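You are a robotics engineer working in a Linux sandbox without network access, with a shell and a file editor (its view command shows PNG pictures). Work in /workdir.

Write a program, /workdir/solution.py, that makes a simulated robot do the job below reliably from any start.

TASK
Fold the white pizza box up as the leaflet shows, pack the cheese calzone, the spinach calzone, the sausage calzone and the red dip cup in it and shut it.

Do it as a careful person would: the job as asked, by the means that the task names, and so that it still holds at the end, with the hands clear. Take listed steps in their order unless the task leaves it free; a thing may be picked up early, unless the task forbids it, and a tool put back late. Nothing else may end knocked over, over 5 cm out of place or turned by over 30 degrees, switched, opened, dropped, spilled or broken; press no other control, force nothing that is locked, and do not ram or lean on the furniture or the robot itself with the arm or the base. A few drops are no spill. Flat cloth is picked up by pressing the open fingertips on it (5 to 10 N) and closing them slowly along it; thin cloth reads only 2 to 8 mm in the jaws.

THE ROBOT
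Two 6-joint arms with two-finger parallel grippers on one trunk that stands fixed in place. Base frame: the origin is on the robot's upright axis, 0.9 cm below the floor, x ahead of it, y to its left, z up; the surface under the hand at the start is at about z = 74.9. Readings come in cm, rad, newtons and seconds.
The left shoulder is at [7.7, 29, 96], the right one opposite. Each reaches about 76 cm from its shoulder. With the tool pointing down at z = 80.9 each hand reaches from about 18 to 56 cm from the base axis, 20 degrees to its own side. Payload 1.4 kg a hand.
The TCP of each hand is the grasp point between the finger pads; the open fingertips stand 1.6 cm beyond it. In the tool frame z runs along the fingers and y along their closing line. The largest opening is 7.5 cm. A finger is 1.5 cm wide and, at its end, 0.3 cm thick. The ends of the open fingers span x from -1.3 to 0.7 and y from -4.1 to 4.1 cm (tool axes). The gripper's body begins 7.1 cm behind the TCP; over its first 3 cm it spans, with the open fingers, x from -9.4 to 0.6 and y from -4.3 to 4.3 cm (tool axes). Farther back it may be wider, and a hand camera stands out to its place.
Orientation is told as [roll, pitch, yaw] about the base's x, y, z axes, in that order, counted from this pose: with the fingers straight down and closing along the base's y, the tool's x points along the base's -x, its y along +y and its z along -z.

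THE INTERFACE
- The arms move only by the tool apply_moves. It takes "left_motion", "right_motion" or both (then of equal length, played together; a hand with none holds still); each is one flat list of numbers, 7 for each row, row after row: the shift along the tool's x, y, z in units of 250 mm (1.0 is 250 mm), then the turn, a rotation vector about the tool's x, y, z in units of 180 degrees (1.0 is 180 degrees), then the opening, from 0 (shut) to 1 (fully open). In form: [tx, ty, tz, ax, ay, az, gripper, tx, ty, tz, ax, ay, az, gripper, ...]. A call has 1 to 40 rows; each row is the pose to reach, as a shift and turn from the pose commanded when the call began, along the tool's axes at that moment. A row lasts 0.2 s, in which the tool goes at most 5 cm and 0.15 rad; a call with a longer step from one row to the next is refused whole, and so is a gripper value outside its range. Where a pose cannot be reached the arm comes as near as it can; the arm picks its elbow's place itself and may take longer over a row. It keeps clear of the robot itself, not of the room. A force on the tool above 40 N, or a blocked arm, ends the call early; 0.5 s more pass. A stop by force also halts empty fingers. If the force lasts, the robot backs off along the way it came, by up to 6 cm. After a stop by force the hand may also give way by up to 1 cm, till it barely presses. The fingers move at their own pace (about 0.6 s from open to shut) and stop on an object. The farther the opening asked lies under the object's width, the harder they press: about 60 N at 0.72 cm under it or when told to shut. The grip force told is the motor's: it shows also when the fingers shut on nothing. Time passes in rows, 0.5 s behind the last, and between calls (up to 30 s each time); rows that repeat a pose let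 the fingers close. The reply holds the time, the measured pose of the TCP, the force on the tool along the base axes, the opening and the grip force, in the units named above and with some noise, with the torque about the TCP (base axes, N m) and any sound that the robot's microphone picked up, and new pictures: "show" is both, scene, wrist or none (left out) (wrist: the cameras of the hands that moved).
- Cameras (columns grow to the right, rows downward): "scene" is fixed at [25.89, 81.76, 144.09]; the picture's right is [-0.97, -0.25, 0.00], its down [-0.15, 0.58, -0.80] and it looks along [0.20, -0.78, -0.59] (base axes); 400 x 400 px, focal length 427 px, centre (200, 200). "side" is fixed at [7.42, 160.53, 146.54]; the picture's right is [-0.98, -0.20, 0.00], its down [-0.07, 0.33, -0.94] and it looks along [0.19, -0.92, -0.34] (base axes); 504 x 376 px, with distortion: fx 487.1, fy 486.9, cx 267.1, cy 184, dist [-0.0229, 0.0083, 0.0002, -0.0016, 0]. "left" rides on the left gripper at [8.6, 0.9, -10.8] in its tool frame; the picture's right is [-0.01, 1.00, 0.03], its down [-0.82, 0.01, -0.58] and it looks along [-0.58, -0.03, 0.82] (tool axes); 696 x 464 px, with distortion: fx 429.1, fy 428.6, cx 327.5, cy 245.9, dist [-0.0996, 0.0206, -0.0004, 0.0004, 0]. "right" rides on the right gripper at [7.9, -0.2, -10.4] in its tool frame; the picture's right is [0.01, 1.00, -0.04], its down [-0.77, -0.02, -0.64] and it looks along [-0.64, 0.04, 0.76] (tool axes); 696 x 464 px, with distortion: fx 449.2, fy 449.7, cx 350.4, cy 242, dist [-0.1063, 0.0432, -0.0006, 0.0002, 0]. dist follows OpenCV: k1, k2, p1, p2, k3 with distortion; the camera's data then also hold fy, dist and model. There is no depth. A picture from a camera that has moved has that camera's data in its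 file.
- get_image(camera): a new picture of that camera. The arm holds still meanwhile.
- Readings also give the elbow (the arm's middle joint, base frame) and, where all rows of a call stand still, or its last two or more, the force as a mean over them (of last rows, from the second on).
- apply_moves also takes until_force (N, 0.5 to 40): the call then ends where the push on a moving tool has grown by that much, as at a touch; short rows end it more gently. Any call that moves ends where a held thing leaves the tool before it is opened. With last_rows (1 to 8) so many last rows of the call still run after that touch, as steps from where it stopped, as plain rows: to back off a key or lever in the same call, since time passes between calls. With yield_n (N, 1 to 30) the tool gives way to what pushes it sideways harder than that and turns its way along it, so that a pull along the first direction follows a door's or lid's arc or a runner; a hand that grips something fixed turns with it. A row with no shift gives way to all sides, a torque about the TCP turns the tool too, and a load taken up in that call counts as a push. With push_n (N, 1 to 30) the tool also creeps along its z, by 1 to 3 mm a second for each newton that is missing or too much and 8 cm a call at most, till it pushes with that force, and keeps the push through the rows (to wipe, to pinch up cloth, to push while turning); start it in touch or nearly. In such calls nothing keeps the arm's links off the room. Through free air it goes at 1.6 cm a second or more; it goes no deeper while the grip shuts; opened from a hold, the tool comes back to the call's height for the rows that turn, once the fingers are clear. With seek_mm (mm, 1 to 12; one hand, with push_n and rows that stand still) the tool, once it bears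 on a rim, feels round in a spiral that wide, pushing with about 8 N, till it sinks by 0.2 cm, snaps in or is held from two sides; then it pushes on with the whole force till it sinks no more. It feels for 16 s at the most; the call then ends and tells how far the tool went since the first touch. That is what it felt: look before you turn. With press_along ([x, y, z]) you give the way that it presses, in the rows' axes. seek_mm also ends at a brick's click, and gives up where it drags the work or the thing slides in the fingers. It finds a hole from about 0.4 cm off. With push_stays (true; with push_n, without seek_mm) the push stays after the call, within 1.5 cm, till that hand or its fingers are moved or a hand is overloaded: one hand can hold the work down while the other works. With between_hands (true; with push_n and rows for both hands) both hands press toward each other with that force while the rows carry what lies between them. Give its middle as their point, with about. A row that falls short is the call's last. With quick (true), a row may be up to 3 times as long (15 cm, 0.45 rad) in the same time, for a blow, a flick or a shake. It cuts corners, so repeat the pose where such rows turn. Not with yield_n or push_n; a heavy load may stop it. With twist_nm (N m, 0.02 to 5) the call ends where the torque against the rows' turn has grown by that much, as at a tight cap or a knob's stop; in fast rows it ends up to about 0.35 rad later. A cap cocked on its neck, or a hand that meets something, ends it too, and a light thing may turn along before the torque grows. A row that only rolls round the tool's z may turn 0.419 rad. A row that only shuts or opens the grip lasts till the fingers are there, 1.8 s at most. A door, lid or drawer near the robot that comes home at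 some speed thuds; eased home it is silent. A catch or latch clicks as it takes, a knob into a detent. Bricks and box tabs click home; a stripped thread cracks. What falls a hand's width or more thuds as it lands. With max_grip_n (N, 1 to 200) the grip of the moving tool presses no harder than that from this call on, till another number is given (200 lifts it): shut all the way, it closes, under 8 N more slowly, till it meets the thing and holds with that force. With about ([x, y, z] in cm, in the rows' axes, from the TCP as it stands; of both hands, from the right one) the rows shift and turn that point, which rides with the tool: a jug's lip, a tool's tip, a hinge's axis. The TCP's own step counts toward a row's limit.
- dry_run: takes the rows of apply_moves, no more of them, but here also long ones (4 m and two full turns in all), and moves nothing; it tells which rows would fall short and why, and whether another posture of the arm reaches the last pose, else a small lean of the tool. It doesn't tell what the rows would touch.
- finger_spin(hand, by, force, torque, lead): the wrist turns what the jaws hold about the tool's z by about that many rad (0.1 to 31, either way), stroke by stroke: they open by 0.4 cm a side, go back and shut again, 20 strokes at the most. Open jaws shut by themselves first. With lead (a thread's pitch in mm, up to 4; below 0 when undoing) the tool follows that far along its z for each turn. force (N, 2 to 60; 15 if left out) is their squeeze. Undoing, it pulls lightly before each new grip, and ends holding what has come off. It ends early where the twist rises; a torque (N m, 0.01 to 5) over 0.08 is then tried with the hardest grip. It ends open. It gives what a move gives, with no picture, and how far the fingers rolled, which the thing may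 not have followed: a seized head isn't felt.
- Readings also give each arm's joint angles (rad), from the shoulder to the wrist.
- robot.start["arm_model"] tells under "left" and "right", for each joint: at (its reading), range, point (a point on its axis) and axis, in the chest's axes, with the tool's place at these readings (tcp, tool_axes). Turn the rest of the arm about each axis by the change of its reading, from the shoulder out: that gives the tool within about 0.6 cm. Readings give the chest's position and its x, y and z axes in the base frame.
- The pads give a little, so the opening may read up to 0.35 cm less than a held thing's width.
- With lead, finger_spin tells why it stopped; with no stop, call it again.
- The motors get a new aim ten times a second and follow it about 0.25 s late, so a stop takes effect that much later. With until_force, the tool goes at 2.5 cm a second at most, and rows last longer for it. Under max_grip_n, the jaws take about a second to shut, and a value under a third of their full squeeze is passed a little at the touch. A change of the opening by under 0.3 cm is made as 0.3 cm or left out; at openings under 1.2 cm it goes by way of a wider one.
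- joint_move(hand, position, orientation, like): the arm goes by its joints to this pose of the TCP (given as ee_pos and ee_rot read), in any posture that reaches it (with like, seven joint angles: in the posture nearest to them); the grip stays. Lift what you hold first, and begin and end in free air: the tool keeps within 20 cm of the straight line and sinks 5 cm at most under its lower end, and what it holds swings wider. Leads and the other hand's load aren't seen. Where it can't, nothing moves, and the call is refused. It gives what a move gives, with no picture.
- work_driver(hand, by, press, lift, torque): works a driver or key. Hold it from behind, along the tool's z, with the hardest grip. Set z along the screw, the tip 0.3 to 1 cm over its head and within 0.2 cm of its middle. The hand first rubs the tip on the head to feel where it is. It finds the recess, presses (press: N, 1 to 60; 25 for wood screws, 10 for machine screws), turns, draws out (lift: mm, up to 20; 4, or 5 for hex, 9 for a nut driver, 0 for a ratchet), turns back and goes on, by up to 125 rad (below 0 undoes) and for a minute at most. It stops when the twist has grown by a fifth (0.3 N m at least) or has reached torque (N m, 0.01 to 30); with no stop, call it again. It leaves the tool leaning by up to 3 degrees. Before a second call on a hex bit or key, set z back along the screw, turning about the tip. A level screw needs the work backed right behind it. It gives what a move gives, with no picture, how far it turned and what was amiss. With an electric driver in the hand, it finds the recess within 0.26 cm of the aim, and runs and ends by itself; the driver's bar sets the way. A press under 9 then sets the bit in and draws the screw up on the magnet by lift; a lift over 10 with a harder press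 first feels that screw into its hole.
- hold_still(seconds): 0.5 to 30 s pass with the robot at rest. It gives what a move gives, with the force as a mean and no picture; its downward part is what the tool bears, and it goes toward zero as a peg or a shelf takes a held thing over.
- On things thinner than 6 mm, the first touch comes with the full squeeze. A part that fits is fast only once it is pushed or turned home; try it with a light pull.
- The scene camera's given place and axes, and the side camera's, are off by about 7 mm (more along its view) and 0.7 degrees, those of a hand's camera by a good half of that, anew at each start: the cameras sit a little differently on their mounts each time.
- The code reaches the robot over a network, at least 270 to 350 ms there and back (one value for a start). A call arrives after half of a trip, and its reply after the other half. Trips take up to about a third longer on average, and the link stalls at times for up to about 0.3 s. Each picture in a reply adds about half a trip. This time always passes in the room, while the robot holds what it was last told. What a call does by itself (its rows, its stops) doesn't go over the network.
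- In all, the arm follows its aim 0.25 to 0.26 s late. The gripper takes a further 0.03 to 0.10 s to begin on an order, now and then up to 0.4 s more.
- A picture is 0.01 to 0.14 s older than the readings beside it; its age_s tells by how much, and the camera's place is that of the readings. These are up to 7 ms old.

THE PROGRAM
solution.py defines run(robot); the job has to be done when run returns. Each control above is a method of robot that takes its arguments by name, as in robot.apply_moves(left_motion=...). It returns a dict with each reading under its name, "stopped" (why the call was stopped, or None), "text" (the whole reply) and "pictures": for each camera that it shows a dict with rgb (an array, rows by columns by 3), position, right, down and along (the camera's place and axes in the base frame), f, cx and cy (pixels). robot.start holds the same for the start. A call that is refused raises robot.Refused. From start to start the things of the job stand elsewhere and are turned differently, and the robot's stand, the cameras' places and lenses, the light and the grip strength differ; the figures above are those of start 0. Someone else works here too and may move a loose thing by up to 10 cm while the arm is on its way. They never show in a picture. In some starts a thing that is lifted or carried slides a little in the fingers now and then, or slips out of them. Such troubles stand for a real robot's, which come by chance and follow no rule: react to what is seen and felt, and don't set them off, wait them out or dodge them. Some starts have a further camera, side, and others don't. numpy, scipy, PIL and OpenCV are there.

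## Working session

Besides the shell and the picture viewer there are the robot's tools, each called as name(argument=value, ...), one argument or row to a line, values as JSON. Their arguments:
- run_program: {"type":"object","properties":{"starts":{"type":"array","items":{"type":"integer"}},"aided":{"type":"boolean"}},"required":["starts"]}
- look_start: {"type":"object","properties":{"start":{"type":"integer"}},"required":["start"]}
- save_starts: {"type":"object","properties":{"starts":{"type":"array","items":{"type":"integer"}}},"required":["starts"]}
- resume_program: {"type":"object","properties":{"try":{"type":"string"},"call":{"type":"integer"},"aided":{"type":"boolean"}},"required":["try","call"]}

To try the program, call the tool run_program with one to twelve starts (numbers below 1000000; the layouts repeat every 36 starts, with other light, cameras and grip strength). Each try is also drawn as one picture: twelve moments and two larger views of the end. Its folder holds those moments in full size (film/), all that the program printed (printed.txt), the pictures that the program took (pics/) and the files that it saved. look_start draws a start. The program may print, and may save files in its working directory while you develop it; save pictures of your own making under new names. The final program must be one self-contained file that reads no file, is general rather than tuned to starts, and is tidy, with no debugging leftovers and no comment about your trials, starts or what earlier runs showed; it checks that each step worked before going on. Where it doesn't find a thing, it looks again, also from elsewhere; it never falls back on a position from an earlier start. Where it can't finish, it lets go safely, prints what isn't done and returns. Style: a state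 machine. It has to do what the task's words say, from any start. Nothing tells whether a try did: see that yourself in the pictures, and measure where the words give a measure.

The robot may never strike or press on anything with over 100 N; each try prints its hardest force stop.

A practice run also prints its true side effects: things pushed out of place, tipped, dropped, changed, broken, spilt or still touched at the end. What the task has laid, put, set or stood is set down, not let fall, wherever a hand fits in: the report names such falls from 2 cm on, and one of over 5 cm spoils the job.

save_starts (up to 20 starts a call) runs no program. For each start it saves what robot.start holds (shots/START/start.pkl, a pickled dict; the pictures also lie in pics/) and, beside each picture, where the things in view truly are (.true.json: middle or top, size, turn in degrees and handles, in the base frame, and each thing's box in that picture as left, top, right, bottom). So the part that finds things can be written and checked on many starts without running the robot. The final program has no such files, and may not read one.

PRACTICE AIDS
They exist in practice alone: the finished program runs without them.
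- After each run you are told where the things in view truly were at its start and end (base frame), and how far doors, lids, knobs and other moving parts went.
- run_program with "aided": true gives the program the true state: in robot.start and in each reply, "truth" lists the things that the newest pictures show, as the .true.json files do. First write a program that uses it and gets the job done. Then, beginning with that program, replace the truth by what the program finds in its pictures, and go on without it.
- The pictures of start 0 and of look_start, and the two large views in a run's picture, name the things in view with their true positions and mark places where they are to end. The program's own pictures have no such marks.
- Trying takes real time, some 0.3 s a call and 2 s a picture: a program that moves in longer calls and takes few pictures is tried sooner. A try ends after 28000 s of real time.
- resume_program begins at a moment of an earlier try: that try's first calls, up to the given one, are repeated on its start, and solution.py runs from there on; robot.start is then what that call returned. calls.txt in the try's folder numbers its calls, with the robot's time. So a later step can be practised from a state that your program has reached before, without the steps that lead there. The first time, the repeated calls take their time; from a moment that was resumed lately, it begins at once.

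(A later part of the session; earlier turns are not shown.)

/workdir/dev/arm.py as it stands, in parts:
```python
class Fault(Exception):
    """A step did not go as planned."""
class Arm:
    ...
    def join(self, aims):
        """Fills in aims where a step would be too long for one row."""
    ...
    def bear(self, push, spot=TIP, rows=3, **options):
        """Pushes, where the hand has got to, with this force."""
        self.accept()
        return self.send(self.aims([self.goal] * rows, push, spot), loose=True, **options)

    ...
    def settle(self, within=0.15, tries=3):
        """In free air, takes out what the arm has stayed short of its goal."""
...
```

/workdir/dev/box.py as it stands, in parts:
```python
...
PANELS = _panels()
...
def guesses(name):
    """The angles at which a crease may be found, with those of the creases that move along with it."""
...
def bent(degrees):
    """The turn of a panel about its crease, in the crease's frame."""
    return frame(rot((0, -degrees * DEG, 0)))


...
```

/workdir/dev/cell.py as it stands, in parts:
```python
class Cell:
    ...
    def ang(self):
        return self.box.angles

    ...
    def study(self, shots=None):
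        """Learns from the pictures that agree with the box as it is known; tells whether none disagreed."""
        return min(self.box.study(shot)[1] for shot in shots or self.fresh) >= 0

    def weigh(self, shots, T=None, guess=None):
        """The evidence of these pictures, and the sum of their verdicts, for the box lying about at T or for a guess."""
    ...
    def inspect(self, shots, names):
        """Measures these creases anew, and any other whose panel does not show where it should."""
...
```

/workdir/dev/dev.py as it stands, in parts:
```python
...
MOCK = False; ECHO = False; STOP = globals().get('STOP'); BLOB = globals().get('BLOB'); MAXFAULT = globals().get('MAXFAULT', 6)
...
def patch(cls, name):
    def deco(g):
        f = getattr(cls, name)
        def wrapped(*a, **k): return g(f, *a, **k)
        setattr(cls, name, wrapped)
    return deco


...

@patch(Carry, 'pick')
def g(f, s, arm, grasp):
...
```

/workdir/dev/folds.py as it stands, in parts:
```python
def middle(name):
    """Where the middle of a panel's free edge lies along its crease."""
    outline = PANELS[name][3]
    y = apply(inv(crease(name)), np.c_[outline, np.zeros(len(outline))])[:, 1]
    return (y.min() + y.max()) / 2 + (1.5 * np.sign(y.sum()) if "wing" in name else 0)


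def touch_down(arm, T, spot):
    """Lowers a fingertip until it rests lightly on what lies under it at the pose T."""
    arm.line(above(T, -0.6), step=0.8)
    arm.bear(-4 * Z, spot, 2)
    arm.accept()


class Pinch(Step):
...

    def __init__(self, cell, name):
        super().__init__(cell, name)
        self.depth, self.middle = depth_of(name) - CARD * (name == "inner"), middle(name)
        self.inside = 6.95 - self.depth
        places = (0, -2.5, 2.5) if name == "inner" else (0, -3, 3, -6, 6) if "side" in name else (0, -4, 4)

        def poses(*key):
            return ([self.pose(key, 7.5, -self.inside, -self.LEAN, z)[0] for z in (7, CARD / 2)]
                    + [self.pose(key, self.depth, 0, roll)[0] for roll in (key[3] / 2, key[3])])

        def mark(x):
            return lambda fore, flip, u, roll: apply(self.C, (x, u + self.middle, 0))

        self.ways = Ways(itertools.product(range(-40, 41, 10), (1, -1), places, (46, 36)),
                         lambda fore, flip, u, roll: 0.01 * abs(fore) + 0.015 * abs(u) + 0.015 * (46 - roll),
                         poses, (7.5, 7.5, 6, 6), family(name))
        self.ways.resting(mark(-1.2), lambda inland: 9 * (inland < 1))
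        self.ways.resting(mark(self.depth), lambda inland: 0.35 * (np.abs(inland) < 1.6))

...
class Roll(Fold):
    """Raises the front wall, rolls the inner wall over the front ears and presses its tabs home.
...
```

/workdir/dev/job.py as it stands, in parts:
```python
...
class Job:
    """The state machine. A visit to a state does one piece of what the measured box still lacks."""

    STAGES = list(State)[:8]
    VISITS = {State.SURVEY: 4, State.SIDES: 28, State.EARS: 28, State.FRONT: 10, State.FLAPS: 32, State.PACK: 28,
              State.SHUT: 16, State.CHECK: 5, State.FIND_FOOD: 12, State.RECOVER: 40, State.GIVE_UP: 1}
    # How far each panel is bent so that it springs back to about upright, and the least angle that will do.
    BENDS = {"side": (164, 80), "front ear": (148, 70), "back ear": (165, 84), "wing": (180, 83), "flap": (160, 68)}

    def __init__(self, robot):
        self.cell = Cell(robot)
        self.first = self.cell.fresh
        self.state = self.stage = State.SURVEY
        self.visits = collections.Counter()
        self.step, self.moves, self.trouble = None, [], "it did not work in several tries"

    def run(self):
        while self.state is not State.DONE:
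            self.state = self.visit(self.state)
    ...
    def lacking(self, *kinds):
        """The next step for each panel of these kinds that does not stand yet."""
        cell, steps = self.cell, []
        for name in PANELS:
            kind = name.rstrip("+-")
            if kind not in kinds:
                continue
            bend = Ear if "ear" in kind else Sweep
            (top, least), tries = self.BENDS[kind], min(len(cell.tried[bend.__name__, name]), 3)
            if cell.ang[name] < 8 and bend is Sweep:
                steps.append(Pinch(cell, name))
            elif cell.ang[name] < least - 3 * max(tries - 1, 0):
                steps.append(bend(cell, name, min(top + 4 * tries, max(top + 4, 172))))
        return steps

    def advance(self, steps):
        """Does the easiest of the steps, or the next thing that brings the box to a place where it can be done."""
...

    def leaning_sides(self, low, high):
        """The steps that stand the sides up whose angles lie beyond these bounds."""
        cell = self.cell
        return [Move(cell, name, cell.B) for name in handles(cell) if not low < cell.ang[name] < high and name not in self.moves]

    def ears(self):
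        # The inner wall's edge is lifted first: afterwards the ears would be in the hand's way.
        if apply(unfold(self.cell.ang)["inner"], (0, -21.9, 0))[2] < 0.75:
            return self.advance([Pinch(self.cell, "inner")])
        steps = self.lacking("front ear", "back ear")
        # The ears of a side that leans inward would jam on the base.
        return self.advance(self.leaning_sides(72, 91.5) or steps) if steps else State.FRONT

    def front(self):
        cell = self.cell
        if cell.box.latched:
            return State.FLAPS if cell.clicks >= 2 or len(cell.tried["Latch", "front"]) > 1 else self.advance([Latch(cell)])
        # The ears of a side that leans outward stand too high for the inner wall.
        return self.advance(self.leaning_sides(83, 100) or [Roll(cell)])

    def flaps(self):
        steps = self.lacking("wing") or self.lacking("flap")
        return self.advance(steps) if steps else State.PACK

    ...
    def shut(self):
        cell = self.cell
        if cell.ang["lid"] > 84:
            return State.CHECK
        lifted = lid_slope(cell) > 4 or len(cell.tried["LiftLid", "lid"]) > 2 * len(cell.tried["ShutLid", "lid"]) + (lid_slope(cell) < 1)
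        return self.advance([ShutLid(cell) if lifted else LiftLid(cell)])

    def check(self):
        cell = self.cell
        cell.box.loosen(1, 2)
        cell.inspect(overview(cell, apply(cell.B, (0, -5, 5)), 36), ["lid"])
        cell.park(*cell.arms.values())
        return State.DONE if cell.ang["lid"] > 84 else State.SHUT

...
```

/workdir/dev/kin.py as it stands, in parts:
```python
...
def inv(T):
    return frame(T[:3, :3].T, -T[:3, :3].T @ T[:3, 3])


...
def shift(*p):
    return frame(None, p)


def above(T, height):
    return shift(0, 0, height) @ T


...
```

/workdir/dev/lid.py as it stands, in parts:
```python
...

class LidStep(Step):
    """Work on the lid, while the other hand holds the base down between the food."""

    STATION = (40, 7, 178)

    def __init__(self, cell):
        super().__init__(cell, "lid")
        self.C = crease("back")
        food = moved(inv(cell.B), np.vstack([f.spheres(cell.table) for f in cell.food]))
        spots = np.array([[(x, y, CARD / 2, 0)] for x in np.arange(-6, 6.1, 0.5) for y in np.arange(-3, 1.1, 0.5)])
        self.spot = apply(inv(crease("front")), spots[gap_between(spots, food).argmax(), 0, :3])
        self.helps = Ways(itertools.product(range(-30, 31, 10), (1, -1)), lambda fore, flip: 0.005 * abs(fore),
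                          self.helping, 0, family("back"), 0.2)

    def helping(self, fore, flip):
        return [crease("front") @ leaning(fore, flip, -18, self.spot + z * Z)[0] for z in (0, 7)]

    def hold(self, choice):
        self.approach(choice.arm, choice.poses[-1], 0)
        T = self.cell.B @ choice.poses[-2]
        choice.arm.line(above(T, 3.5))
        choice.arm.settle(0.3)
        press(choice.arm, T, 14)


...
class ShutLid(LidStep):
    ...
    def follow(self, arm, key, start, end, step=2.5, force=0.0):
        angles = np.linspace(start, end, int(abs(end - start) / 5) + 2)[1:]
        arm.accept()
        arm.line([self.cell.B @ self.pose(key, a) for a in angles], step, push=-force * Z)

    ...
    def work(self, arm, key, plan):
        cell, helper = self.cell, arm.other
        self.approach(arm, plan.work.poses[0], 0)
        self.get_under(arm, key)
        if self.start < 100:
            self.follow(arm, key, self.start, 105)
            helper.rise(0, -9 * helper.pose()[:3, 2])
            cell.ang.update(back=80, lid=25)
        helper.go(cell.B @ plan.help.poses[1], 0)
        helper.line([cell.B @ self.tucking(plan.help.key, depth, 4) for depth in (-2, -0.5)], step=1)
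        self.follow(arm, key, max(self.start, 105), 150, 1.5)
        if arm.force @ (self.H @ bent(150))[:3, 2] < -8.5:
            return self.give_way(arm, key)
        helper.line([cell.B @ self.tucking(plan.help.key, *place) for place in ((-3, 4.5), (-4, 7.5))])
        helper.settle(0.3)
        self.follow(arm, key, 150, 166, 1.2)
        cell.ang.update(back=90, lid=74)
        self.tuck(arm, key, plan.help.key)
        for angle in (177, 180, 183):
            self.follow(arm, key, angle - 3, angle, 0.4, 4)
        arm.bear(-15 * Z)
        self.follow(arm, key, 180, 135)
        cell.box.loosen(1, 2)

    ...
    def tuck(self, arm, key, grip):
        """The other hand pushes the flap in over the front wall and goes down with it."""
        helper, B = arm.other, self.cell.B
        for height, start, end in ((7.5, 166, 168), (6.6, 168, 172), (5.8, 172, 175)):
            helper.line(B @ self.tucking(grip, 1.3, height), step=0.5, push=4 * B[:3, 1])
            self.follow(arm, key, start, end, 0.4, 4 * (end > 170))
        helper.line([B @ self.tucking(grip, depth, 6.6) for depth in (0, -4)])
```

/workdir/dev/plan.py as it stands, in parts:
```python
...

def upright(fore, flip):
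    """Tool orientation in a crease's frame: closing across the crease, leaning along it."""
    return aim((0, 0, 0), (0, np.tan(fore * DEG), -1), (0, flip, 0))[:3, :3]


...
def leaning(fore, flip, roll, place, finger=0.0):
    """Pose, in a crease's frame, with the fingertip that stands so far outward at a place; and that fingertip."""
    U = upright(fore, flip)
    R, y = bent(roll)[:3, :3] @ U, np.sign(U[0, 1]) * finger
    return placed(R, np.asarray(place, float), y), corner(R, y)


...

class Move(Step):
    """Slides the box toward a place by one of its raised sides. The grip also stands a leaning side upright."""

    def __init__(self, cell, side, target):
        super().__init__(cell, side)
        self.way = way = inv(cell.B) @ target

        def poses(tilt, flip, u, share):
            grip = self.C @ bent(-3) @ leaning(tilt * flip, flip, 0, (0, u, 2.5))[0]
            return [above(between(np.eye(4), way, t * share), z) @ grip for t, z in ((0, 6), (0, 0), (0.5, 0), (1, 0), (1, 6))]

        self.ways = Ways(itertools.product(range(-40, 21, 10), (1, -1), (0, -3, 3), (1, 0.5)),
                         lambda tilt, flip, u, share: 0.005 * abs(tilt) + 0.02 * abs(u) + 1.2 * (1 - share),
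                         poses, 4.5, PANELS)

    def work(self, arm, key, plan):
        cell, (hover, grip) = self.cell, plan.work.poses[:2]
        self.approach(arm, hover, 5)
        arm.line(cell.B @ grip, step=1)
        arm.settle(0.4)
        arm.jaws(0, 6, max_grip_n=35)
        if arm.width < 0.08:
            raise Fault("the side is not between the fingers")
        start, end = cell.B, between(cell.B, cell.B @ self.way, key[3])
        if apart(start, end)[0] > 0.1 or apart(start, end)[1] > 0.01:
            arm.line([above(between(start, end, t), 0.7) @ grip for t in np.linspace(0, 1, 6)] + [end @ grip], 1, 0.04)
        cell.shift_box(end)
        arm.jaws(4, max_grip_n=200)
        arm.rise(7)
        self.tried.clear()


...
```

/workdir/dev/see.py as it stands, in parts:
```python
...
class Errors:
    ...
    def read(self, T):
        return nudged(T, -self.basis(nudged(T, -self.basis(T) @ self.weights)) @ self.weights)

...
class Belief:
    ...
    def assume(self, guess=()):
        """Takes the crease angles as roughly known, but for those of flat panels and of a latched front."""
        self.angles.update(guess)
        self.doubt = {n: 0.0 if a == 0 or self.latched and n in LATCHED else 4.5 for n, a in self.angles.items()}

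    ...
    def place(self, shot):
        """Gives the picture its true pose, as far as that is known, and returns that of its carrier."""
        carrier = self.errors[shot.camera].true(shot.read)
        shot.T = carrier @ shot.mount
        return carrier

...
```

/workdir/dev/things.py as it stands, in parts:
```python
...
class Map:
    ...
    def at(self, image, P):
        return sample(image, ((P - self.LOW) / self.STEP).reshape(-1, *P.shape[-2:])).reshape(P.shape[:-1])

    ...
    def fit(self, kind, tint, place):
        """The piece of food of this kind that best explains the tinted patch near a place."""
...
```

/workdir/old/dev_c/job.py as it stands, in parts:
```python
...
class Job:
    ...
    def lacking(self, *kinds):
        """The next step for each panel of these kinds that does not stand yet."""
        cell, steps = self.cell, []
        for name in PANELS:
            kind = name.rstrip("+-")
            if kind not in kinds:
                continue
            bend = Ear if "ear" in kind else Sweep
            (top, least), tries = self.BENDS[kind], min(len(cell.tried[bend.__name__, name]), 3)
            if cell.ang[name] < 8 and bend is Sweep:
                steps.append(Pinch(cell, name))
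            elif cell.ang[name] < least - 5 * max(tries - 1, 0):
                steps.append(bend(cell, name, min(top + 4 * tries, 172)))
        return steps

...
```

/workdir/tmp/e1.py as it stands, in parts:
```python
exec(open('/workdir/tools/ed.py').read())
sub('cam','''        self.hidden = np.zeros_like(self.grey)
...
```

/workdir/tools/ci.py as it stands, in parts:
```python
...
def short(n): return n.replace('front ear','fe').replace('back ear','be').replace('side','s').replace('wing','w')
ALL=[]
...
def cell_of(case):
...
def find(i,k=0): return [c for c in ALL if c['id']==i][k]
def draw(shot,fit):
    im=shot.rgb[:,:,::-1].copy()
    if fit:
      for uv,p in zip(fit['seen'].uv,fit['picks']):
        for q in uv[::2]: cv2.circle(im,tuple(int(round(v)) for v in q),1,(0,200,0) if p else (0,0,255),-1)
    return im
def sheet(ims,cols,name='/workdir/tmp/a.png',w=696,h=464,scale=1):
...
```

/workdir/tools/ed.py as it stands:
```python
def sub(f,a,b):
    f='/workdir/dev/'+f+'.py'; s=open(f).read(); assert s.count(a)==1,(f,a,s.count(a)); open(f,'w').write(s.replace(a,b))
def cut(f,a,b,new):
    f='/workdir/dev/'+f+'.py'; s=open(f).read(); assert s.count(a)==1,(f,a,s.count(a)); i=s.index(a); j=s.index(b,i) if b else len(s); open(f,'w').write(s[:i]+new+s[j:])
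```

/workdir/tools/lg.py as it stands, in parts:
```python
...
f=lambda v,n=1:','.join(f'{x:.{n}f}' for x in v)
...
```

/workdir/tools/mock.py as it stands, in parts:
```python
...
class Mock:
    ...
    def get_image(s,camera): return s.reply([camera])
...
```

```bash
cd /workdir && export OMP_NUM_THREADS=1; grep -h -A0 "CHECK\|ShutLid" runs/08[58]_start{0,3,13,31,27,35}/notes.txt 2>/dev/null | sed -e 's/lid [lr](.*\^/^/' -e 's/be+=.*|//' | cut -c1-130; cat dev/box.py | sed -n 30,75p
```

```text
[599] 565 ShutLid ^94 back=88(86) lid=94(95) flap=86(86) w+=88(83) w-=90(93)  43.4 15.9 180 e-0.0,-0.4,-1
--
[604] CHECK [43.5 15.8 75.1] 180 ([43.4, 15.5, 75.1], 179.0) inland 29.0 ca[38. 19.] ca[46. 21.] ca[40. 10.] cu[48. 10.] back=88(8
[604] END CHECK faults 0 cpu 185
--
[633] 599 ShutLid ^94 back=88(87) lid=94(95) flap=86(86) w+=88(84) w-=92(91)  43.6 14.8 180 e0.4,0.2,1
--
[638] CHECK [44.  14.4 75.3] 180 ([44.0, 15.0, 75.1], -179.0) inland 16.1 ca[48. 21.] ca[40. 10.] ca[39. 19.] cu[48. 11.] back=88(
[638] END CHECK faults 0 cpu 164
--
[810] 778 ShutLid ^93 back=88(86) lid=93(95) flap=86(79) w+=89(95) w-=103(105)  45.1 14.9 183 e1.2,-0.0,-0
--
[815] CHECK [45.  14.8 74.6] 183 ([46.3, 14.9, 74.2], -177.0) inland 23.3 ca[48. 20.] ca[40. 18.] ca[50. 11.] cu[40.  9.] back=88(
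[815] END CHECK faults 0 cpu 237
--
[778] 737 ShutLid ^40 back=62(62) lid=25(27) flap=81(76) w+=75(75) w-=90(85)  42.2 9.0 178 e1.0,0.0,-1
--
[720] 683 ShutLid ^94 back=87(85) lid=89(91) flap=90(90) w+=89(91) w-=96(98)  46.2 14.4 177 e1.1,-0.2,-1
[725] CHECK [46.1 14.2 75.2] 177 ([47.3, 14.2, 74.9], 176.0) inland 28.4 ca[50. 11.] ca[41. 19.] ca[42.  9.] cu[51. 20.] back=87(8
[725] END CHECK faults 0 cpu 168
--
[688] 653 ShutLid ^92 back=84(81) lid=65(71) flap=91(88) w+=103(101) w-=90(90)  45.8 -17.1 1 e0.6,1.9,1
--
[717] 688 ShutLid ^94 back=84(84) lid=67(66) flap=91(88) w+=103(101) w-=90(90)  45.9 -15.5 2 e0.4,0.3,0
--
[744] 717 ShutLid ^94 back=84(83) lid=67(67) flap=91(88) w+=102(101) w-=90(90)  45.8 -15.3 2 e0.5,0.5,0
[772] 744 ShutLid ^94 back=84(83) lid=67(67) flap=91(88) w+=102(101) w-=90(90)  45.8 -14.4 2 e0.4,0.4,1
--
[775] 743 ShutLid ^94 back=88(86) lid=94(95) flap=86(86) w+=88(88) w-=92(94)  41.9 9.8 175 e0.6,-0.2,-0
--
[780] CHECK [42.   9.8 74.7] 175 ([42.5, 9.6, 74.6], 175.0) inland 5.7 ca[47.  6.] ca[37. 14.] ca[46. 15.] cu[37.  4.] back=88(85)
[780] END CHECK faults 2 cpu 233
    return {n: (a, np.r_[p, 0.0], np.r_[d, 0.0], np.array(o)) for n, (a, p, d, o) in P.items()}


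PANELS = _panels()
SLOTS = [np.array([(3.8, -10.25), (7.4, -10.25), (7.4, -9.8), (3.8, -9.8)]) - (dx, 0) for dx in (0, 11.2)]


LATCHED = {"front": 89.5, "rim": 86, "inner": 94, "side+": 89, "side-": 89, "front ear+": 90, "front ear-": 90}
SHUT = {"back": 88, "lid": 90}


def unfold(angles):
    """Pose of each panel (flat blank -> box frame) for these crease angles, in degrees."""
    T = {}
    for name, (parent, point, axis, _) in PANELS.items():
        T[name] = T[parent] @ hinge(point, axis, np.radians(angles.get(name, 0.0))) if parent else np.eye(4)
    return T


def within(outline, P):
    """Which of the points P (.., 2) lie inside the outline."""
    x, y = P[..., 0], P[..., 1]
    hit = np.zeros(x.shape, bool)
    for (ax, ay), (bx, by) in zip(outline, np.roll(outline, -1, 0)):
        if ay != by:
            hit ^= ((ay > y) != (by > y)) & (x < ax + (y - ay) * (bx - ax) / (by - ay))
    return hit


def rim_points(outline, step, inset=0.35):
    """Points along an anticlockwise outline, with their outward normals."""
    P, N = [], []
    for a, b in zip(outline, np.roll(outline, -1, 0)):
        length = np.linalg.norm(b - a)
        if length > 2 * inset:
            t = (b - a) / length
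            for s in np.linspace(inset, length - inset, max(1, int(length / step))):
                P.append(a + t * s)
                N.append((t[1], -t[0]))
    return np.array(P), np.array(N)


def crease(name, angles={}):
    """Frame on a panel's crease, in the box frame: x runs on from the parent panel, y along the crease."""
    parent, point, axis, _ = PANELS[name]
    return unfold(angles)[parent] @ frame(np.array([cross(Z, axis), -axis, Z]).T, point)
```

```bash
cd /workdir && export OMP_NUM_THREADS=1; cat > tmp/e.py <<'E'
exec(open('/workdir/tools/ed.py').read())
sub('box','SHUT = {"back": 88, "lid": 90}','SHUT = {"back": 87, "lid": 91}')
cut('job','    # How far each panel is bent','    def __init__','''    # How far each panel is bent so that it springs back to about upright, and the least angle that will do.
    # The flap is left leaning outward: it holds the lid shut by pressing on the front wall.
    BENDS = {"side": (148, 76), "front ear": (148, 70), "back ear": (165, 84), "wing": (160, 84), "flap": (122, 63)}

''')
sub('job','min(top + 4 * tries, max(top + 4, 172))','min(top + 4 * tries, 172)')
cut('job','    def leaning_sides','    def ears','''    def overbent(self, *kinds):
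        """The steps that set the panels of these kinds back that lean too far inward."""
        cell = self.cell
        return [Move(cell, name, cell.B) for kind in kinds for name in PANELS
                if name.startswith(kind) and cell.ang[name] > Move.ANGLES[kind][1] and name not in self.moves]

''')
sub('job','self.leaning_sides(72, 91.5) or steps','self.overbent("side") or steps')
sub('job','''        # The ears of a side that leans outward stand too high for the inner wall.
        return self.advance(self.leaning_sides(83, 100) or [Roll(cell)])''','''        return self.advance([Roll(cell)])''')
sub('job','self.lacking("wing") or self.lacking("flap")','self.lacking("wing") or self.lacking("flap") or self.overbent("wing", "flap")')
sub('job','''        if cell.ang["lid"] > 84:
''','''        if lid_shut(cell):
''')
sub('job','State.DONE if cell.ang["lid"] > 84 else','State.DONE if lid_shut(cell) else')
sub('lid','class LidStep(Step):','''def lid_shut(cell):
    return cell.ang["back"] + cell.ang["lid"] > 178.5


class LidStep(Step):''')
cut('plan','class Move(Step):','            return [above(between','''class Move(Step):
    """Grips a raised panel and slides the box by it toward a place. A panel that is bent too far is set back by that."""

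    # The angle at which each panel is gripped, and the largest at which it may stay.
    ANGLES = {"side": (87, 91.5), "wing": (93, 101), "flap": (72, 77)}

    def __init__(self, cell, name, target):
        super().__init__(cell, name)
        self.way = way = inv(cell.B) @ target
        C = self.C @ bent(self.ANGLES[name.rstrip("+-")][0] - 90) @ shift(0, middle(name), 0)

        def poses(tilt, flip, u, share):
            grip = C @ leaning(tilt * flip, flip, 0, (0, u, 2.5))[0]
''')
sub('plan','raise Fault("the side is not between the fingers")','raise Fault(f"the {self.name} is not between the fingers")')
s=open('/workdir/dev/folds.py').read(); i=s.index('def touch_down'); m=s[:i]; open('/workdir/dev/folds.py','w').write(s[i:])
sub('plan','def upright(fore, flip):',m+'def upright(fore, flip):')
sub('lid','((-3, 4.5), (-4, 7.5))])','((-3, 4.5), (-4, 6.7))])')
sub('lid','''        self.follow(arm, key, 150, 166, 1.2)
''','''        self.follow(arm, key, 150, 163, 1.2)
        arm.settle(0.3, 2)
''')
sub('lid','((7.5, 166, 168), (6.6, 168, 172), (5.8, 172, 175))','((6.7, 163, 167), (6.2, 167, 171), (5.8, 171, 174))')
sub('lid','''        arm.bear(-15 * Z)
''','''        # The creases set while the lid is held down.
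        arm.bear(-15 * Z, rows=30)
''')
sub('dev',"@patch(Carry, 'pick')","""@patch(ShutLid, 'follow')
def g(f, s, arm, key, start, end, *a):
    if end in (150, 163) and not MOCK: R.get_image(camera='scene')
    return f(s, arm, key, start, end, *a)


@patch(Carry, 'pick')""")
E
python3 tmp/e.py; ./mk x3; grep -n "MISREAD" runs/088*/notes.txt | sed -e 's/runs.088_start//; s/.notes.txt:[0-9]*//' | cut -c1-120; python3 tools/lg.py 088_start9 24 28 | cut -c1-120; python3 tools/lg.py 088_start9 208 212 | cut -c1-120; grep -A1 -B2 'FAULT [SE][IA]' runs/088_start9/notes.txt | cut -c1-200
```

```text
1:[70]   MISREAD fe+=-33(0)
13:[810]   MISREAD be+=90(99)
13:[814]   MISREAD be+=90(98)
16:[545]   MISREAD be-=88(98)
2:[448]   MISREAD w-=44(115)
2:[478]   MISREAD w-=62(115)
21:[714]   MISREAD w+=90(98)
27:[70]   MISREAD fe-=-37(0)
27:[717]   MISREAD w-=90(99)
27:[744]   MISREAD w-=90(99)
31:[66]   MISREAD be+=-37(0)
31:[172]   MISREAD be-=4(12)
31:[720]   MISREAD flap=90(81) be+=89(97)
5:[650]   MISREAD w-=97(106)
5:[683]   MISREAD w-=97(106)
9:[800]   MISREAD back=51(65) lid=49(34)
9:[809]   MISREAD back=40(55) lid=34(58) flap=66(7) w+=84(94)
9:[827]   MISREAD back=52(88) lid=49(37)
9:[842]   MISREAD front=90(0) rim=81(27) inner=98(71) back=52(96) lid=49(12)
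24 r bear<work 12.9,-0.4,0.6 F -3,2,11 w7.48 g0 box 0.0,0.0 -0  
25 r work<sides 13.1,-0.4,0.6 F -1,-0,9 w6.26 g0 box 0.1,-0.1 -0  
26 r bear<work 13.3,0.5,-0.6 F 1,3,27 w6.23 g0 box 0.1,-0.1 1  
27 r jaws<work 13.4,0.5,-0.6 F 3,2,27 w6.15 g10 box 0.1,-0.1 1  
28 r through<work 12.1,-0.8,0.8 F -1,-1,3 w5.86 g3 box -0.8,-0.4 -0  stopped in row 6 (right hand): the force on the too
208 l bear<work 3.3,-18.7,0.2 F -1,0,8 w7.45 g0 box 0.0,0.0 0  
209 l work<ears 3.3,-18.8,0.1 F 1,-1,7 w6.26 g2 box -0.0,-0.1 0  
210 l bear<work 3.4,-18.8,0.0 F -1,-3,26 w6.26 g1 box -0.0,-0.1 0  
211 l jaws<work 3.5,-18.7,-0.0 F -2,-3,28 w6.12 g8 box -0.0,-0.1 0  
212 l through<work 3.7,-17.9,2.1 F 0,-0,0 w4.61 g0 box 0.0,0.5 1  stopped in row 20 (left hand): the force on the tool p
[19] SURVEY [47.6  8.8 75.2] 174 ([47.8, 8.8, 75.0], 174.0) inland 26.7 ca[ 48. -48.] ca[29. 38.] ca[31. 52.] cu[ 33. -33.] [ 0.3  0.5 -0.2] [-0.2  0.2  0.1]
[28] 19 Pinch s+ r(-40,1,0,46)  v0.57 ^0 s+=0(0) be+=0(0) | 47.5 8.7 174 e1.1,0.4,-0
[28] FAULT SIDES right arm: stopped in row 6 (right hand): the force on the tool passed its limit at 40 N (the readings are fro
[41] RECOVER [49.4  8.7 75.3] 173 ([49.6, 8.9, 75.0], 173.0) inland 28.5 ca[ 48. -48.] ca[29. 38.] ca[31. 52.] cu[ 33. -33.]
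--
[202] 160 Sweep s- l(-40,1,-3,-10) r(6,8,30,90,135) v0.47 sw81/9 m0.3,0.1 sw164/14 ^136 s-=81(81) be-=-1(0) | 39.1 16.8 183 e-0.1,0.1,-0
[212] 202 Pinch inner l(0,1,2.5,46)  v0.96 ^12 inner=12(0) rim=-0(0) | 39.1 16.7 183 e-0.1,-0.3,1
[212] FAULT EARS left arm: stopped in row 20 (left hand): the force on the tool passed its limit at 40 N (the readings are from
[224] RECOVER [38.8 16.3 75.1] 183 ([39.0, 16.4, 75.0], -176.0) inland 17.9 ca[ 48. -48.] ca[42. 48.] ca[31. 52.] cu[ 33. -33.]
```

```bash
cd /workdir && export OMP_NUM_THREADS=1; cat mockall; cat tools/ci.py; (./mockall > tmp/mockall.out 2>&1 &) ; sed -n '/^class Belief/,/^def search_box/p' dev/see.py
```

```text
#!/bin/bash
export OMP_NUM_THREADS=1 OPENBLAS_NUM_THREADS=1
cd /workdir; python3 tools/mock.py $(seq 0 2 35) > tmp/m0.txt 2>&1 & python3 tools/mock.py $(seq 1 2 35) > tmp/m1.txt 2>&1; wait
"""test cases for the measuring: ALL, cell_of(case) -> (cell, shots)"""
import pickle,glob,sys,types,time
for m in 'head kin cam box solid see things arm cell'.split(): exec(open(f'/workdir/dev/{m}.py').read())
def short(n): return n.replace('front ear','fe').replace('back ear','be').replace('side','s').replace('wing','w')
ALL=[]
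for f in sorted(glob.glob('/workdir/runs/'+GLOB+'*/cases.pkl')):
    am,C=pickle.load(open(f,'rb'))
    for c in C: c['am']=am; c['id']=f.split('/')[-2].replace('_start','.')[1:]+':'+str(c['n'])
    ALL+=C
def cell_of(case):
    c=Cell.__new__(Cell); E={'scene':Errors(),**{h:Errors(Chain(h,case['am'][h])) for h in SIDE}}
    for n in E: E[n].weights=case['weights'][n].copy()
    c.box=Belief(E); c.box.__dict__.update(copy.deepcopy(case['box'])); S=[]; c.edges=case['edges']; c.leaflet=case['leaflet']
    c.food=[Food.__new__(Food) for _ in case['food']]
    for f,v in zip(c.food,case['food']): f.__dict__.update(v)
    for d in case['shots']:
        s=Shot.__new__(Shot); s.__dict__.update(copy.deepcopy(d)); s.rgb=cv2.imdecode(d['png'],1)[:,:,::-1].copy(); s.hidden=cv2.imdecode(d['hidden'],0).astype(np.float32)
        s.grey=cv2.cvtColor(s.rgb,cv2.COLOR_RGB2GRAY).astype(np.float32); s.light=np.log(cv2.GaussianBlur(s.grey,(0,0),0.7)+40); s.warmth=np.log(cv2.GaussianBlur(s.rgb+np.float32(30),(0,0),0.7))@np.float32([1,0,-1]); S.append(s)
    c.fresh=S; return c,S
def find(i,k=0): return [c for c in ALL if c['id']==i][k]
def draw(shot,fit):
    im=shot.rgb[:,:,::-1].copy()
    if fit:
      for uv,p in zip(fit['seen'].uv,fit['picks']):
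        for q in uv[::2]: cv2.circle(im,tuple(int(round(v)) for v in q),1,(0,200,0) if p else (0,0,255),-1)
    return im
def sheet(ims,cols,name='/workdir/tmp/a.png',w=696,h=464,scale=1):
    ims=[cv2.copyMakeBorder(i,0,h-i.shape[0],0,w-i.shape[1],0) for i in ims]; ims+=[ims[0]*0]*(-len(ims)%cols)
    cv2.imwrite(name,cv2.resize(np.vstack([np.hstack(ims[k:k+cols]) for k in range(0,len(ims),cols)]),None,fx=scale,fy=scale,interpolation=cv2.INTER_AREA))
def zoom(im,shot,B):
    if shot.camera!='scene': return im
    u,v=shot.project(apply(B,(0,3,0))); M=np.array([[2.6,0,348-2.6*u],[0,2.6,232-2.6*v]]); return cv2.warpAffine(im,M,(696,464),flags=cv2.INTER_CUBIC)
class Belief:
    """The box's place and crease angles, and the errors of the arms and the scene camera (a Kalman filter)."""

    SLACK = np.diag([0.07] * 3 + [0.003] * 3) ** 2

    def __init__(self, errors):
        self.errors = errors
        ends = np.cumsum([4] + [len(e.weights) for e in errors.values()])
        self.part = {n: slice(a, b) for n, a, b in zip(errors, ends, ends[1:])}
        self.P = np.eye(ends[-1])
        self.B = shift(41, 7, 74.3)
        self.angles, self.doubt = dict.fromkeys(NAMES, 0.0), dict.fromkeys(NAMES, 0.0)

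    @property
    def latched(self):
        return self.angles["rim"] == LATCHED["rim"]

    def assume(self, guess=()):
        """Takes the crease angles as roughly known, but for those of flat panels and of a latched front."""
        self.angles.update(guess)
        self.doubt = {n: 0.0 if a == 0 or self.latched and n in LATCHED else 4.5 for n, a in self.angles.items()}

    def loosen(self, cm, degrees):
        self.P[[0, 1, 3], [0, 1, 3]] += np.square([cm, cm, degrees * DEG])

    def link(self, camera, read):
        """How the state moves the camera's carrier against the box."""
        H = np.zeros((6, len(self.P)))
        H[:3, :3], H[:, 3] = -np.eye(3), -np.r_[cross(Z, read[:3, 3] - self.B[:3, 3]), Z]
        H[:, self.part[camera]] = self.errors[camera].basis(read)
        return H, H @ self.P @ H.T + self.SLACK * (0.01 if camera == "scene" else 1)

    def fit(self, shot):
        S = self.link(shot.camera, shot.read)[1]
        return fit_box(shot, self.B, self.place(shot), self.angles, self.doubt, S)

    def place(self, shot):
        """Gives the picture its true pose, as far as that is known, and returns that of its carrier."""
        carrier = self.errors[shot.camera].true(shot.read)
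        shot.T = carrier @ shot.mount
        return carrier

    def study(self, shot):
        """Learns from a picture if it agrees. Gives its evidence and verdict: 1 agrees, -1 doesn't, 0 shows nothing."""
        fit = self.fit(shot)
        if not fit:
            return 0.0, 0
        verdict = -1 if fit["share"] <= 0.6 else int(fit["evidence"] > 12)
        if verdict > 0:
            self.learn(shot, fit)
        return fit["evidence"], verdict

    def learn(self, shot, fit):
        H, S = self.link(shot.camera, shot.read)
        K = np.linalg.solve(S, H @ self.P).T
        self.correct(K @ fit["move"], K @ (S - fit["cov"]) @ K.T)
        self.angles.update(fit["angles"])
        self.doubt.update({n: max(d, 1.5) for n, d in fit["doubt"].items()})
        self.place(shot)

    def correct(self, change, gain):
        self.P -= (gain + gain.T) / 2
        self.B = frame(rz(change[3]) @ self.B[:3, :3], self.B[:3, 3] + change[:3])
        for name, e in self.errors.items():
            e.weights = e.weights + change[self.part[name]]


def search_box(shot, B, angles, span, turn):
```

```bash
cd /workdir && export OMP_NUM_THREADS=1; cat > tmp/a.py <<'E'
GLOB='088_start[123]'
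exec(open('/workdir/tools/ci.py').read())
ims=[]
for i,name in (('88.2:448','wing-'),('88.1:70','front ear+'),('88.31:66','back ear+')):
    case=find(i); c,S=cell_of(case); c.box.assume()
    print(i,case['names'],c.ang[name],case['tru'][name])
    if 'ear' in name: c.box.assume({PANELS[name][0]:case['tru'][PANELS[name][0]]})
    print(' '.join(f"{g[name]}:{c.weigh(S,guess=g)[0]:.0f}" for g in guesses(name)))
    c.box.assume({n:case['tru'][n] for n in case['names']})
    for s in S: ims.append(draw(s,c.box.fit(s)))
sheet(ims,2,scale=0.8)
E
python3 tmp/a.py
```

```text
88.2:448 ['wing-'] 85 44.0
0:230 7:259 14:263 21:270 28:261 35:253 42:256 49:255 56:254 63:256 70:249 77:239 84:205 91:295 98:300 105:303 112:303
88.1:70 ['side+', 'back ear+', 'front ear+'] 0.0 -33.3
-63:311 -56:315 -49:333 -42:328 -35:335 -28:328 -21:328 -14:328 -7:328 0:328 7:328 14:328 21:324 28:322 35:322 42:321 49:314 56:310 63:310 70:312 77:312 84:314 91:316 98:315 105:318 112:314
88.31:66 ['side+', 'back ear+', 'front ear+'] 0.0 -37.1
-63:256 -56:256 -49:256 -42:256 -35:256 -28:256 -21:256 -14:256 -7:256 0:256 7:256 14:256 21:256 28:256 35:256 42:256 49:244 56:238 63:234 70:234 77:234 84:239 91:240 98:238 105:234 112:234
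```

View /workdir/tmp/a.png

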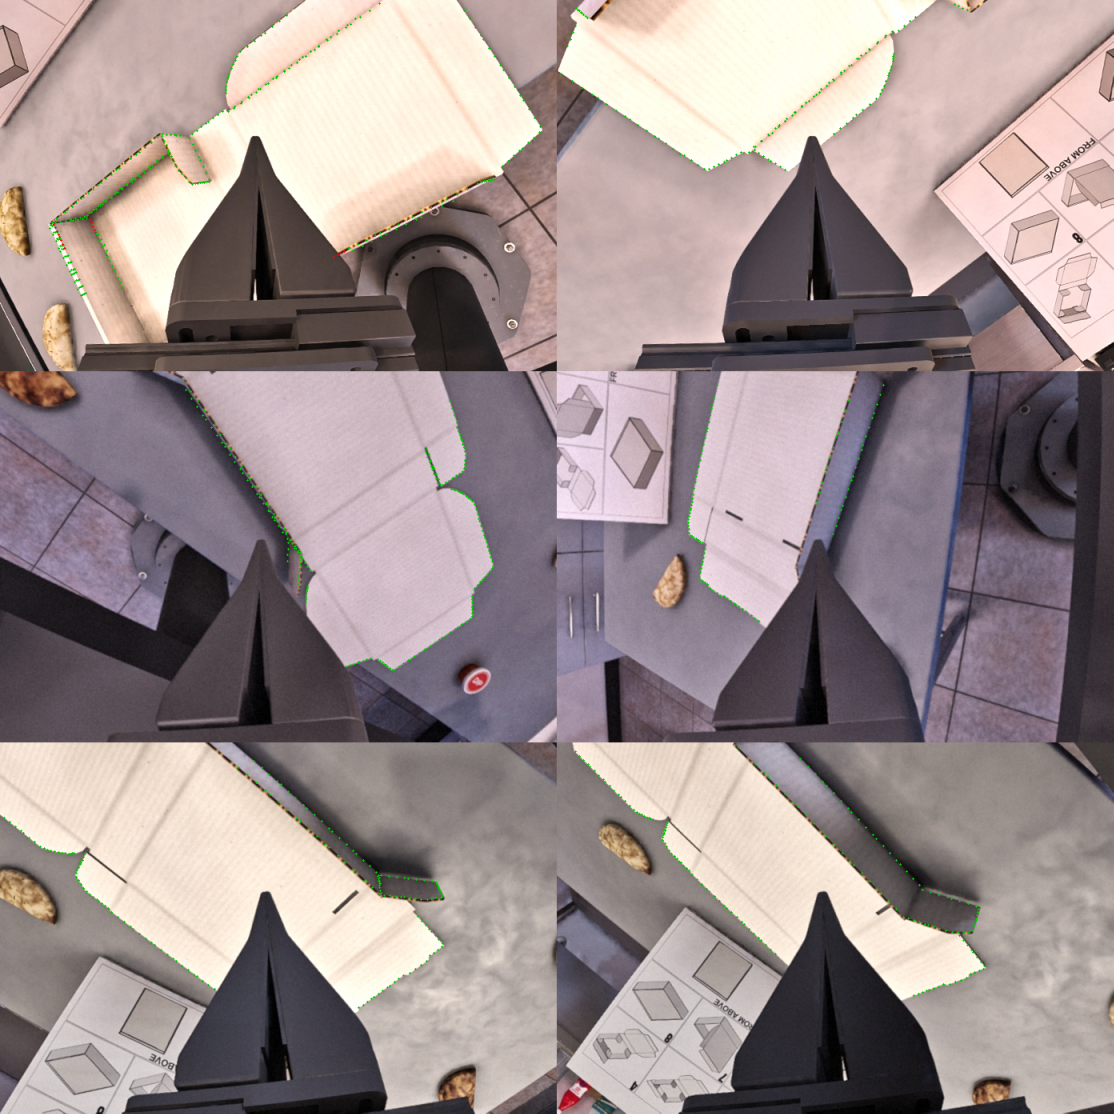

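```bash
cd /workdir && export OMP_NUM_THREADS=1; sed -n '1,/^class Errors/p' dev/see.py
```

```text
NAMES = list(PANELS)


def _pieces():
    """Short pieces of the blank's edges: panel number, sample points and outward normal."""
    out = []
    for k, outline in [(k, PANELS[n][3]) for k, n in enumerate(NAMES)] + [(0, slot[::-1]) for slot in SLOTS]:
        for a, b in zip(outline, np.roll(outline, -1, 0)):
            length = np.linalg.norm(b - a)
            if length > 1.2:
                t = np.r_[b - a, 0] / length
                along = np.linspace(0.3, length - 0.3, 7 * int(length / 3.8 + 1)).reshape(-1, 7, 1)
                out += [(k, np.r_[a, 0] + t * s, cross(t, Z)) for s in along]
    return [np.array(v) for v in zip(*out)]


def _partner(k, point):
    """Number of the panel that joins this one at a point of its outline, or its own on a cut edge."""
    for name, (parent, *_) in PANELS.items():
        if parent and NAMES[k] in (name, parent) and abs(apply(inv(crease(name)), point)[0]) < 0.01:
            return NAMES.index(name) + NAMES.index(parent) - k
    return k


OWNER, EDGE, OUTWARD = _pieces()
PARTNER = np.array([_partner(k, piece[3]) for k, piece in zip(OWNER, EDGE)])
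CUT = PARTNER == OWNER


def panel_poses(angles):
    return np.array(list(unfold(angles).values()))


def first_hit(U, eye, rays):
    """Number of the panel that each ray meets first (or -1), and after how many of its lengths."""
    best, which = np.full(len(rays), np.inf), np.full(len(rays), -1)
    for k, T in enumerate(U):
        e, d = apply(inv(T), eye), rays @ T[:3, :3]
        t = (np.sign(e[2]) * CARD / 2 - e[2]) / (d[:, 2] + 1e-12)
        near = np.nonzero((t > 0) & (t < best))[0]
        near = near[within(PANELS[NAMES[k]][3], e + t[near, None] * d[near])]
        best[near], which[near] = t[near], k
    return which, best


class Outline:
    """The edges of the box that a camera should see from the pose C (box frame)."""

    def __init__(self, shot, C, angles):
        U, eye = panel_poses(angles), C[:3, 3]
        facing = np.sign(np.einsum("ki,ki->k", eye - U[:, :3, 3], U[:, :3, 2]))
        faces = U[:, :3, 2] * facing[:, None]
        local = EDGE + (facing[OWNER] * CARD / 2)[:, None, None] * Z
        R = U[OWNER, :3, :3]
        P = np.einsum("kij,knj->kni", R, local) + U[OWNER, None, :3, 3]
        uv = shot.project(P, C)
        run = uv[:, -1] - uv[:, 0]
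        length = np.linalg.norm(run, axis=1) + 1e-9
        normal = run[:, ::-1] * (1, -1) / length[:, None]
        outward, sight = np.einsum("kij,kj->ki", R, OUTWARD), P[:, 3] - eye
        normal *= np.sign(((shot.project(P[:, 3] + 0.1 * outward, C) - uv[:, 3]) * normal).sum(1))[:, None]
        distance = np.linalg.norm(sight, axis=1)
        # A cut edge that faces the camera shows its flutes as a brown band, this many pixels off the face's edge.
        band = ((shot.project(P[:, 3] - faces[OWNER] * CARD / 2, C) - uv[:, 3]) * normal).sum(1)
        band *= CUT & ((outward * sight).sum(1) < 0) & (np.abs(band) > 0.7) & (P[:, 3, 2] > 1)
        probes = np.clip(uv[:, ::3] + np.multiply.outer((-2.5, 2.5), normal)[:, :, None], -50, shot.size + 50)
        (own, behind), depth = (v.reshape(2, -1, 3) for v in first_hit(U, eye, shot.rays(probes, C)))
        faced = (own == OWNER[:, None]).all(1)
        alike = ((behind >= 0) & (np.einsum("kni,ki->kn", faces[behind], faces[OWNER]) > 0.8)).any(1)
        bare = (depth > (P[:, ::3] - eye) @ C[:3, 2] - 0.5).all((0, 2))
        keep = (((faced & ~alike) | (bare & (band != 0))) & (length > 5)
                & (shot.inside(uv, 4) & (sample(shot.hidden, uv) < 0.5)).all(1))
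        self.owner, self.local, self.points, self.cut = OWNER[keep], local[keep, 3], P[keep], CUT[keep]
        self.uv, self.normal, self.band, self.faced = uv[keep], normal[keep], band[keep], faced[keep]
        self.joint = (~CUT & (behind == PARTNER[:, None]).any(1))[keep]
        self.bright = ((behind < 0).all(1) & (faces[OWNER, 2] > 0.85))[keep]
        self.noise = np.hypot(0.5, np.where(self.bright, 0.05, 0.14) * shot.K[0, 0] / distance[keep])

    def responses(self, shot, reach):
        """The step in brightness and the strength of a brown band across each piece, from -reach to reach pixels."""
        s = np.arange(-reach - 18, reach + 19)
        uv = np.linspace(self.uv[:, :-1], self.uv[:, 1:], 3, endpoint=False, axis=2).reshape(-1, 18, 1, 2)
        S = (uv + self.normal[:, None, None] * s[:, None]).reshape(-1, len(s), 2)
        light, warmth, shown = (v.reshape(-1, 6, 3, len(s)).mean(2) for v in (
            sample(shot.light, S), sample(shot.warmth, S), shot.inside(S) & (sample(shot.hidden, S) < 0.5)))

        def at(v, offset):
            return np.take_along_axis(v, np.arange(18, len(s) - 18) + np.reshape(offset, (-1, 1, 1)), 2)

        shown = at(shown, 0) == 1
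        d = np.sort((at(light, -2) + at(light, -1) - at(light, 1) - at(light, 2)) * shown / 2, 1)
        falling, rising = d[:, 1:3].mean(1), -d[:, 3:5].mean(1)
        wide = np.minimum(np.abs(self.band) + 2.5, 18).astype(int)
        brown = (at(warmth, 0) - np.maximum(at(warmth, -wide), at(warmth, wide))) * shown
        return (np.where(self.bright[:, None], falling, np.maximum(falling, rising)),
                brown.reshape(len(brown), 3, 2, -1).mean(2).min(1))

    def candidates(self, shot, reach):
        """For each piece, the offsets of the edges found near it and their odds against chance."""
        found = []
        for step, brown, bright, band, faced in zip(*self.responses(shot, reach), self.bright, self.band, self.faced):
            kinds = [(step, 0, *((0.14, 400) if bright else (0.08, 80)))] * int(faced and abs(band) < 1.5)
            kinds += [(brown, band, np.clip(0.06 * abs(band), 0.05, 0.2), 3000)] * int(band != 0)
            offsets, odds = [], []
            for d, off, full, best in kinds:
                k = 1 + np.nonzero((d[1:-1] > np.maximum(d[:-2], full / 4 if off else 0.02)) & (d[1:-1] >= d[2:]))[0]
                offsets.append(k - reach - off + 0.5 * (d[k - 1] - d[k + 1]) / (d[k - 1] - 2 * d[k] + d[k + 1]))
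                odds.append(best * np.minimum(d[k] / full, 1) ** 2)
            found.append((np.concatenate(offsets), np.concatenate(odds)))
        return found


def match(J, noise, candidates, mean, P, beam=40):
    """Picks at most one candidate for each piece so that all agree. Gives estimate, covariance, evidence, picks."""
    x, P, score, picks = mean[None], P[None], np.zeros(1), np.zeros((1, len(J)), bool)
    for k in sorted(range(len(J)), key=lambda k: (-candidates[k][1].max(initial=0), k * 0.618 % 1)):
        offset, odds = candidates[k]
        gain = P @ J[k]
        var = gain @ J[k] + noise[k] ** 2
        miss = offset - (x @ J[k])[:, None]
        gains = np.log(odds) - (miss ** 2 / var[:, None] + np.log(2 * np.pi * var)[:, None]) / 2
        table = score[:, None] + np.c_[gains, np.where((gains.max(1, initial=0) > 0) & (var < 2 * noise[k] ** 2), -99, 0)]
        h, c = np.unravel_index(np.argsort(-table, None)[:beam], table.shape)
        used = c < len(offset)
        K = gain[h] * (used / var[h])[:, None]
        x = x[h] + K * np.c_[miss, np.zeros(len(x))][h, c, None]
        P, score, picks = P[h] - K[:, :, None] * gain[h, None], table[h, c], picks[h]
        picks[:, k] = used
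    return x[0], P[0], score[0], picks[0]


def nudged(T, twist):
    return frame(rot(twist[3:6]) @ T[:3, :3], T[:3, 3] + twist[:3])


def fit_box(shot, B, carrier, angles, doubt, S):
    """Fits the box to a picture: a small move of the camera's carrier (covariance S) and changes of the angles."""
    mount, free = inv(carrier) @ shot.T, [n for n in NAMES if doubt[n] > 0]
    prior = np.diag(np.r_[np.zeros(6), [doubt[n] ** 2 for n in free]])
    prior[:6, :6] = S
    small = np.r_[[1e-2] * 3, [1e-4] * 3, [1e-2] * len(free)]

    def state(x):
        return inv(B) @ nudged(carrier, x) @ mount, {**angles, **{n: angles[n] + d for n, d in zip(free, x[6:])}}

    x, P = np.zeros(len(prior)), prior
    for _ in range(3):
        seen = Outline(shot, *state(x))
        if len(seen.uv) < 2:
            return None

        def offsets(x):
            C, a = state(x)
            T = panel_poses(a)[seen.owner]
            return (shot.project(np.einsum("kij,kj->ki", T[:, :3, :3], seen.local) + T[:, :3, 3], C) * seen.normal).sum(1)

        J = (np.array([offsets(x + d) for d in np.diag(small)]) - offsets(x)).T / small
        reach = int(np.clip(3 * np.sqrt(np.einsum("ki,ij,kj->k", J, P + 0.1 * prior, J).max()) + 5, 8, 130))
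        candidates = seen.candidates(shot, reach)
        step, P, evidence, picks = match(J, seen.noise, candidates, -x, prior)
        x = x + step
        if np.abs(J @ step).max() < 2:
            break
    due = np.where(np.abs(seen.band) > 1.5, 4.0, np.where(seen.bright | (np.abs(seen.band) > 1), 2.0, 0.7))
    each = [(np.log(odds / (2.5 * noise)) - ((offsets - at) / noise) ** 2 / 2).max(initial=-least)
            for (offsets, odds), at, noise, least in zip(candidates, J @ step, seen.noise, due)]
    support = dict(zip(NAMES, np.bincount(seen.owner, each * seen.cut, len(NAMES))))
    # A crease between two faces in sight shows at any angle, so it is no evidence for one.
    evidence -= due @ ~picks + seen.joint @ np.array(each)
    return dict(move=x[:6], cov=P[:6, :6], angles=state(x)[1], doubt=dict(zip(free, np.sqrt(np.diag(P)[6:]))),
                evidence=evidence, share=(due @ picks + 4) / (due.sum() + 4), support=support, seen=seen, picks=picks)


class Errors:
```

```bash
cd /workdir && export OMP_NUM_THREADS=1; cat > tmp/a.py <<'E'
GLOB='088_start2'
exec(open('/workdir/tools/ci.py').read())
case=find('88.2:448')
for a in (44,21,105):
    c,S=cell_of(case); c.box.assume({'wing-':a})
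    for s in S:
        f=c.box.fit(s); print(a,round(f['evidence']),round(f['share'],2),{short(k):round(v) for k,v in f['support'].items() if abs(v)>.5},round(f['angles'].get('wing-',0)),f['move'].round(2)); c.box.study(s)
E
python3 tmp/a.py
```

```text
44 191 0.95 {'base': 3, 'inner': 11, 'back': 11, 'flap': 32, 'w+': 34, 's-': 40, 'w-': 14, 'be-': 26, 'fe-': -1} 43 [ 0.14 -0.08  0.05 -0.    0.    0.01]
44 65 0.98 {'back': 5, 'flap': 41, 'w+': 2, 'w-': 20} 43 [ 0.04  0.04 -0.03  0.    0.   -0.  ]
21 201 0.94 {'base': 3, 'inner': 11, 'back': 11, 'flap': 32, 'w+': 34, 's-': 40, 'w-': 23, 'be-': 27, 'fe-': -1} 16 [ 0.13 -0.12  0.02 -0.    0.    0.  ]
21 70 0.98 {'back': 5, 'flap': 40, 'w+': 2, 'w-': 28} 22 [ 0.06  0.06 -0.07  0.    0.    0.  ]
105 208 0.9 {'base': 3, 'inner': 11, 'back': 10, 'flap': 32, 'w+': 34, 's-': 40, 'w-': 13, 'be-': 26, 'fe-': -1} 108 [ 0.16 -0.02  0.1  -0.    0.    0.01]
105 95 1.0 {'back': 4, 'flap': 39, 'w+': 3, 'w-': 36} 115 [ 0.08  0.06  0.04 -0.    0.   -0.  ]
```

```bash
cd /workdir && export OMP_NUM_THREADS=1; cat > tools/ct.py <<'E'
"""python3 tools/ct.py GLOB [step regex]: re-run inspect on logged cases, list misreads"""
import sys,re
GLOB=sys.argv[1]
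exec(open('/workdir/tools/ci.py').read())
n=0
for case in ALL:
    if len(sys.argv)>2 and not re.search(sys.argv[2],case['step']+' '.join(case['names'])): continue
    c,S=cell_of(case); n+=1
    try: c.inspect(S,case['names']); f=''
    except Fault: f='FAULT'
    bad=[f"{short(k)}={case['tru'][k]:.0f}({a:.0f})" for k,a in c.ang.items() if abs(a-case['tru'][k])>(18 if k in('rim','inner') else 7)]
    if bad or f: print(case['id'],case['step'],f,*bad,flush=True)
print(n,'cases')
E
python3 - <<'E'
exec(open('/workdir/tools/ed.py').read())
sub('see','''        return (np.where(self.bright[:, None], falling''','''        # In a glare, a mere crease looks brown too.
        brown *= np.clip((268 - np.exp(at(light, 0))) / 20, 0, 1)
        return (np.where(self.bright[:, None], falling''')
E
time python3 tools/ct.py '088_start2' 'wing|flap'; cat tmp/m0.txt tmp/m1.txt | cut -c1-160 | tail -40
```

```text
88.2:448 Sweep  w-=44(115)
88.2:478 Sweep  w-=62(115)
25 cases
Not done: shut the lid, check the shut box. Last trouble: it did not work in several tries.
0 [667] END SHUT faults 0 cpu 26 moves 4 carries 6
Not done: shut the lid, check the shut box. Last trouble: it did not work in several tries.
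2 [688] END SHUT faults 0 cpu 16 moves 6 carries 7
Not done: shut the lid, check the shut box. Last trouble: it did not work in several tries.
4 [624] END SHUT faults 0 cpu 15 moves 4 carries 5
Not done: shut the lid, check the shut box. Last trouble: it did not work in several tries.
6 [653] END SHUT faults 0 cpu 29 moves 3 carries 6
Not done: shut the lid, check the shut box. Last trouble: it did not work in several tries.
1 [652] END SHUT faults 0 cpu 19 moves 3 carries 5
Not done: shut the lid, check the shut box. Last trouble: it did not work in several tries.
3 [679] END SHUT faults 0 cpu 22 moves 6 carries 5
Not done: shut the lid, check the shut box. Last trouble: it did not work in several tries.
5 [693] END SHUT faults 0 cpu 26 moves 7 carries 6
Not done: shut the lid, check the shut box. Last trouble: it did not work in several tries.
7 [674] END SHUT faults 0 cpu 27 moves 5 carries 6
real	1m26.047s
user	0m55.037s
sys	0m0.228s
```

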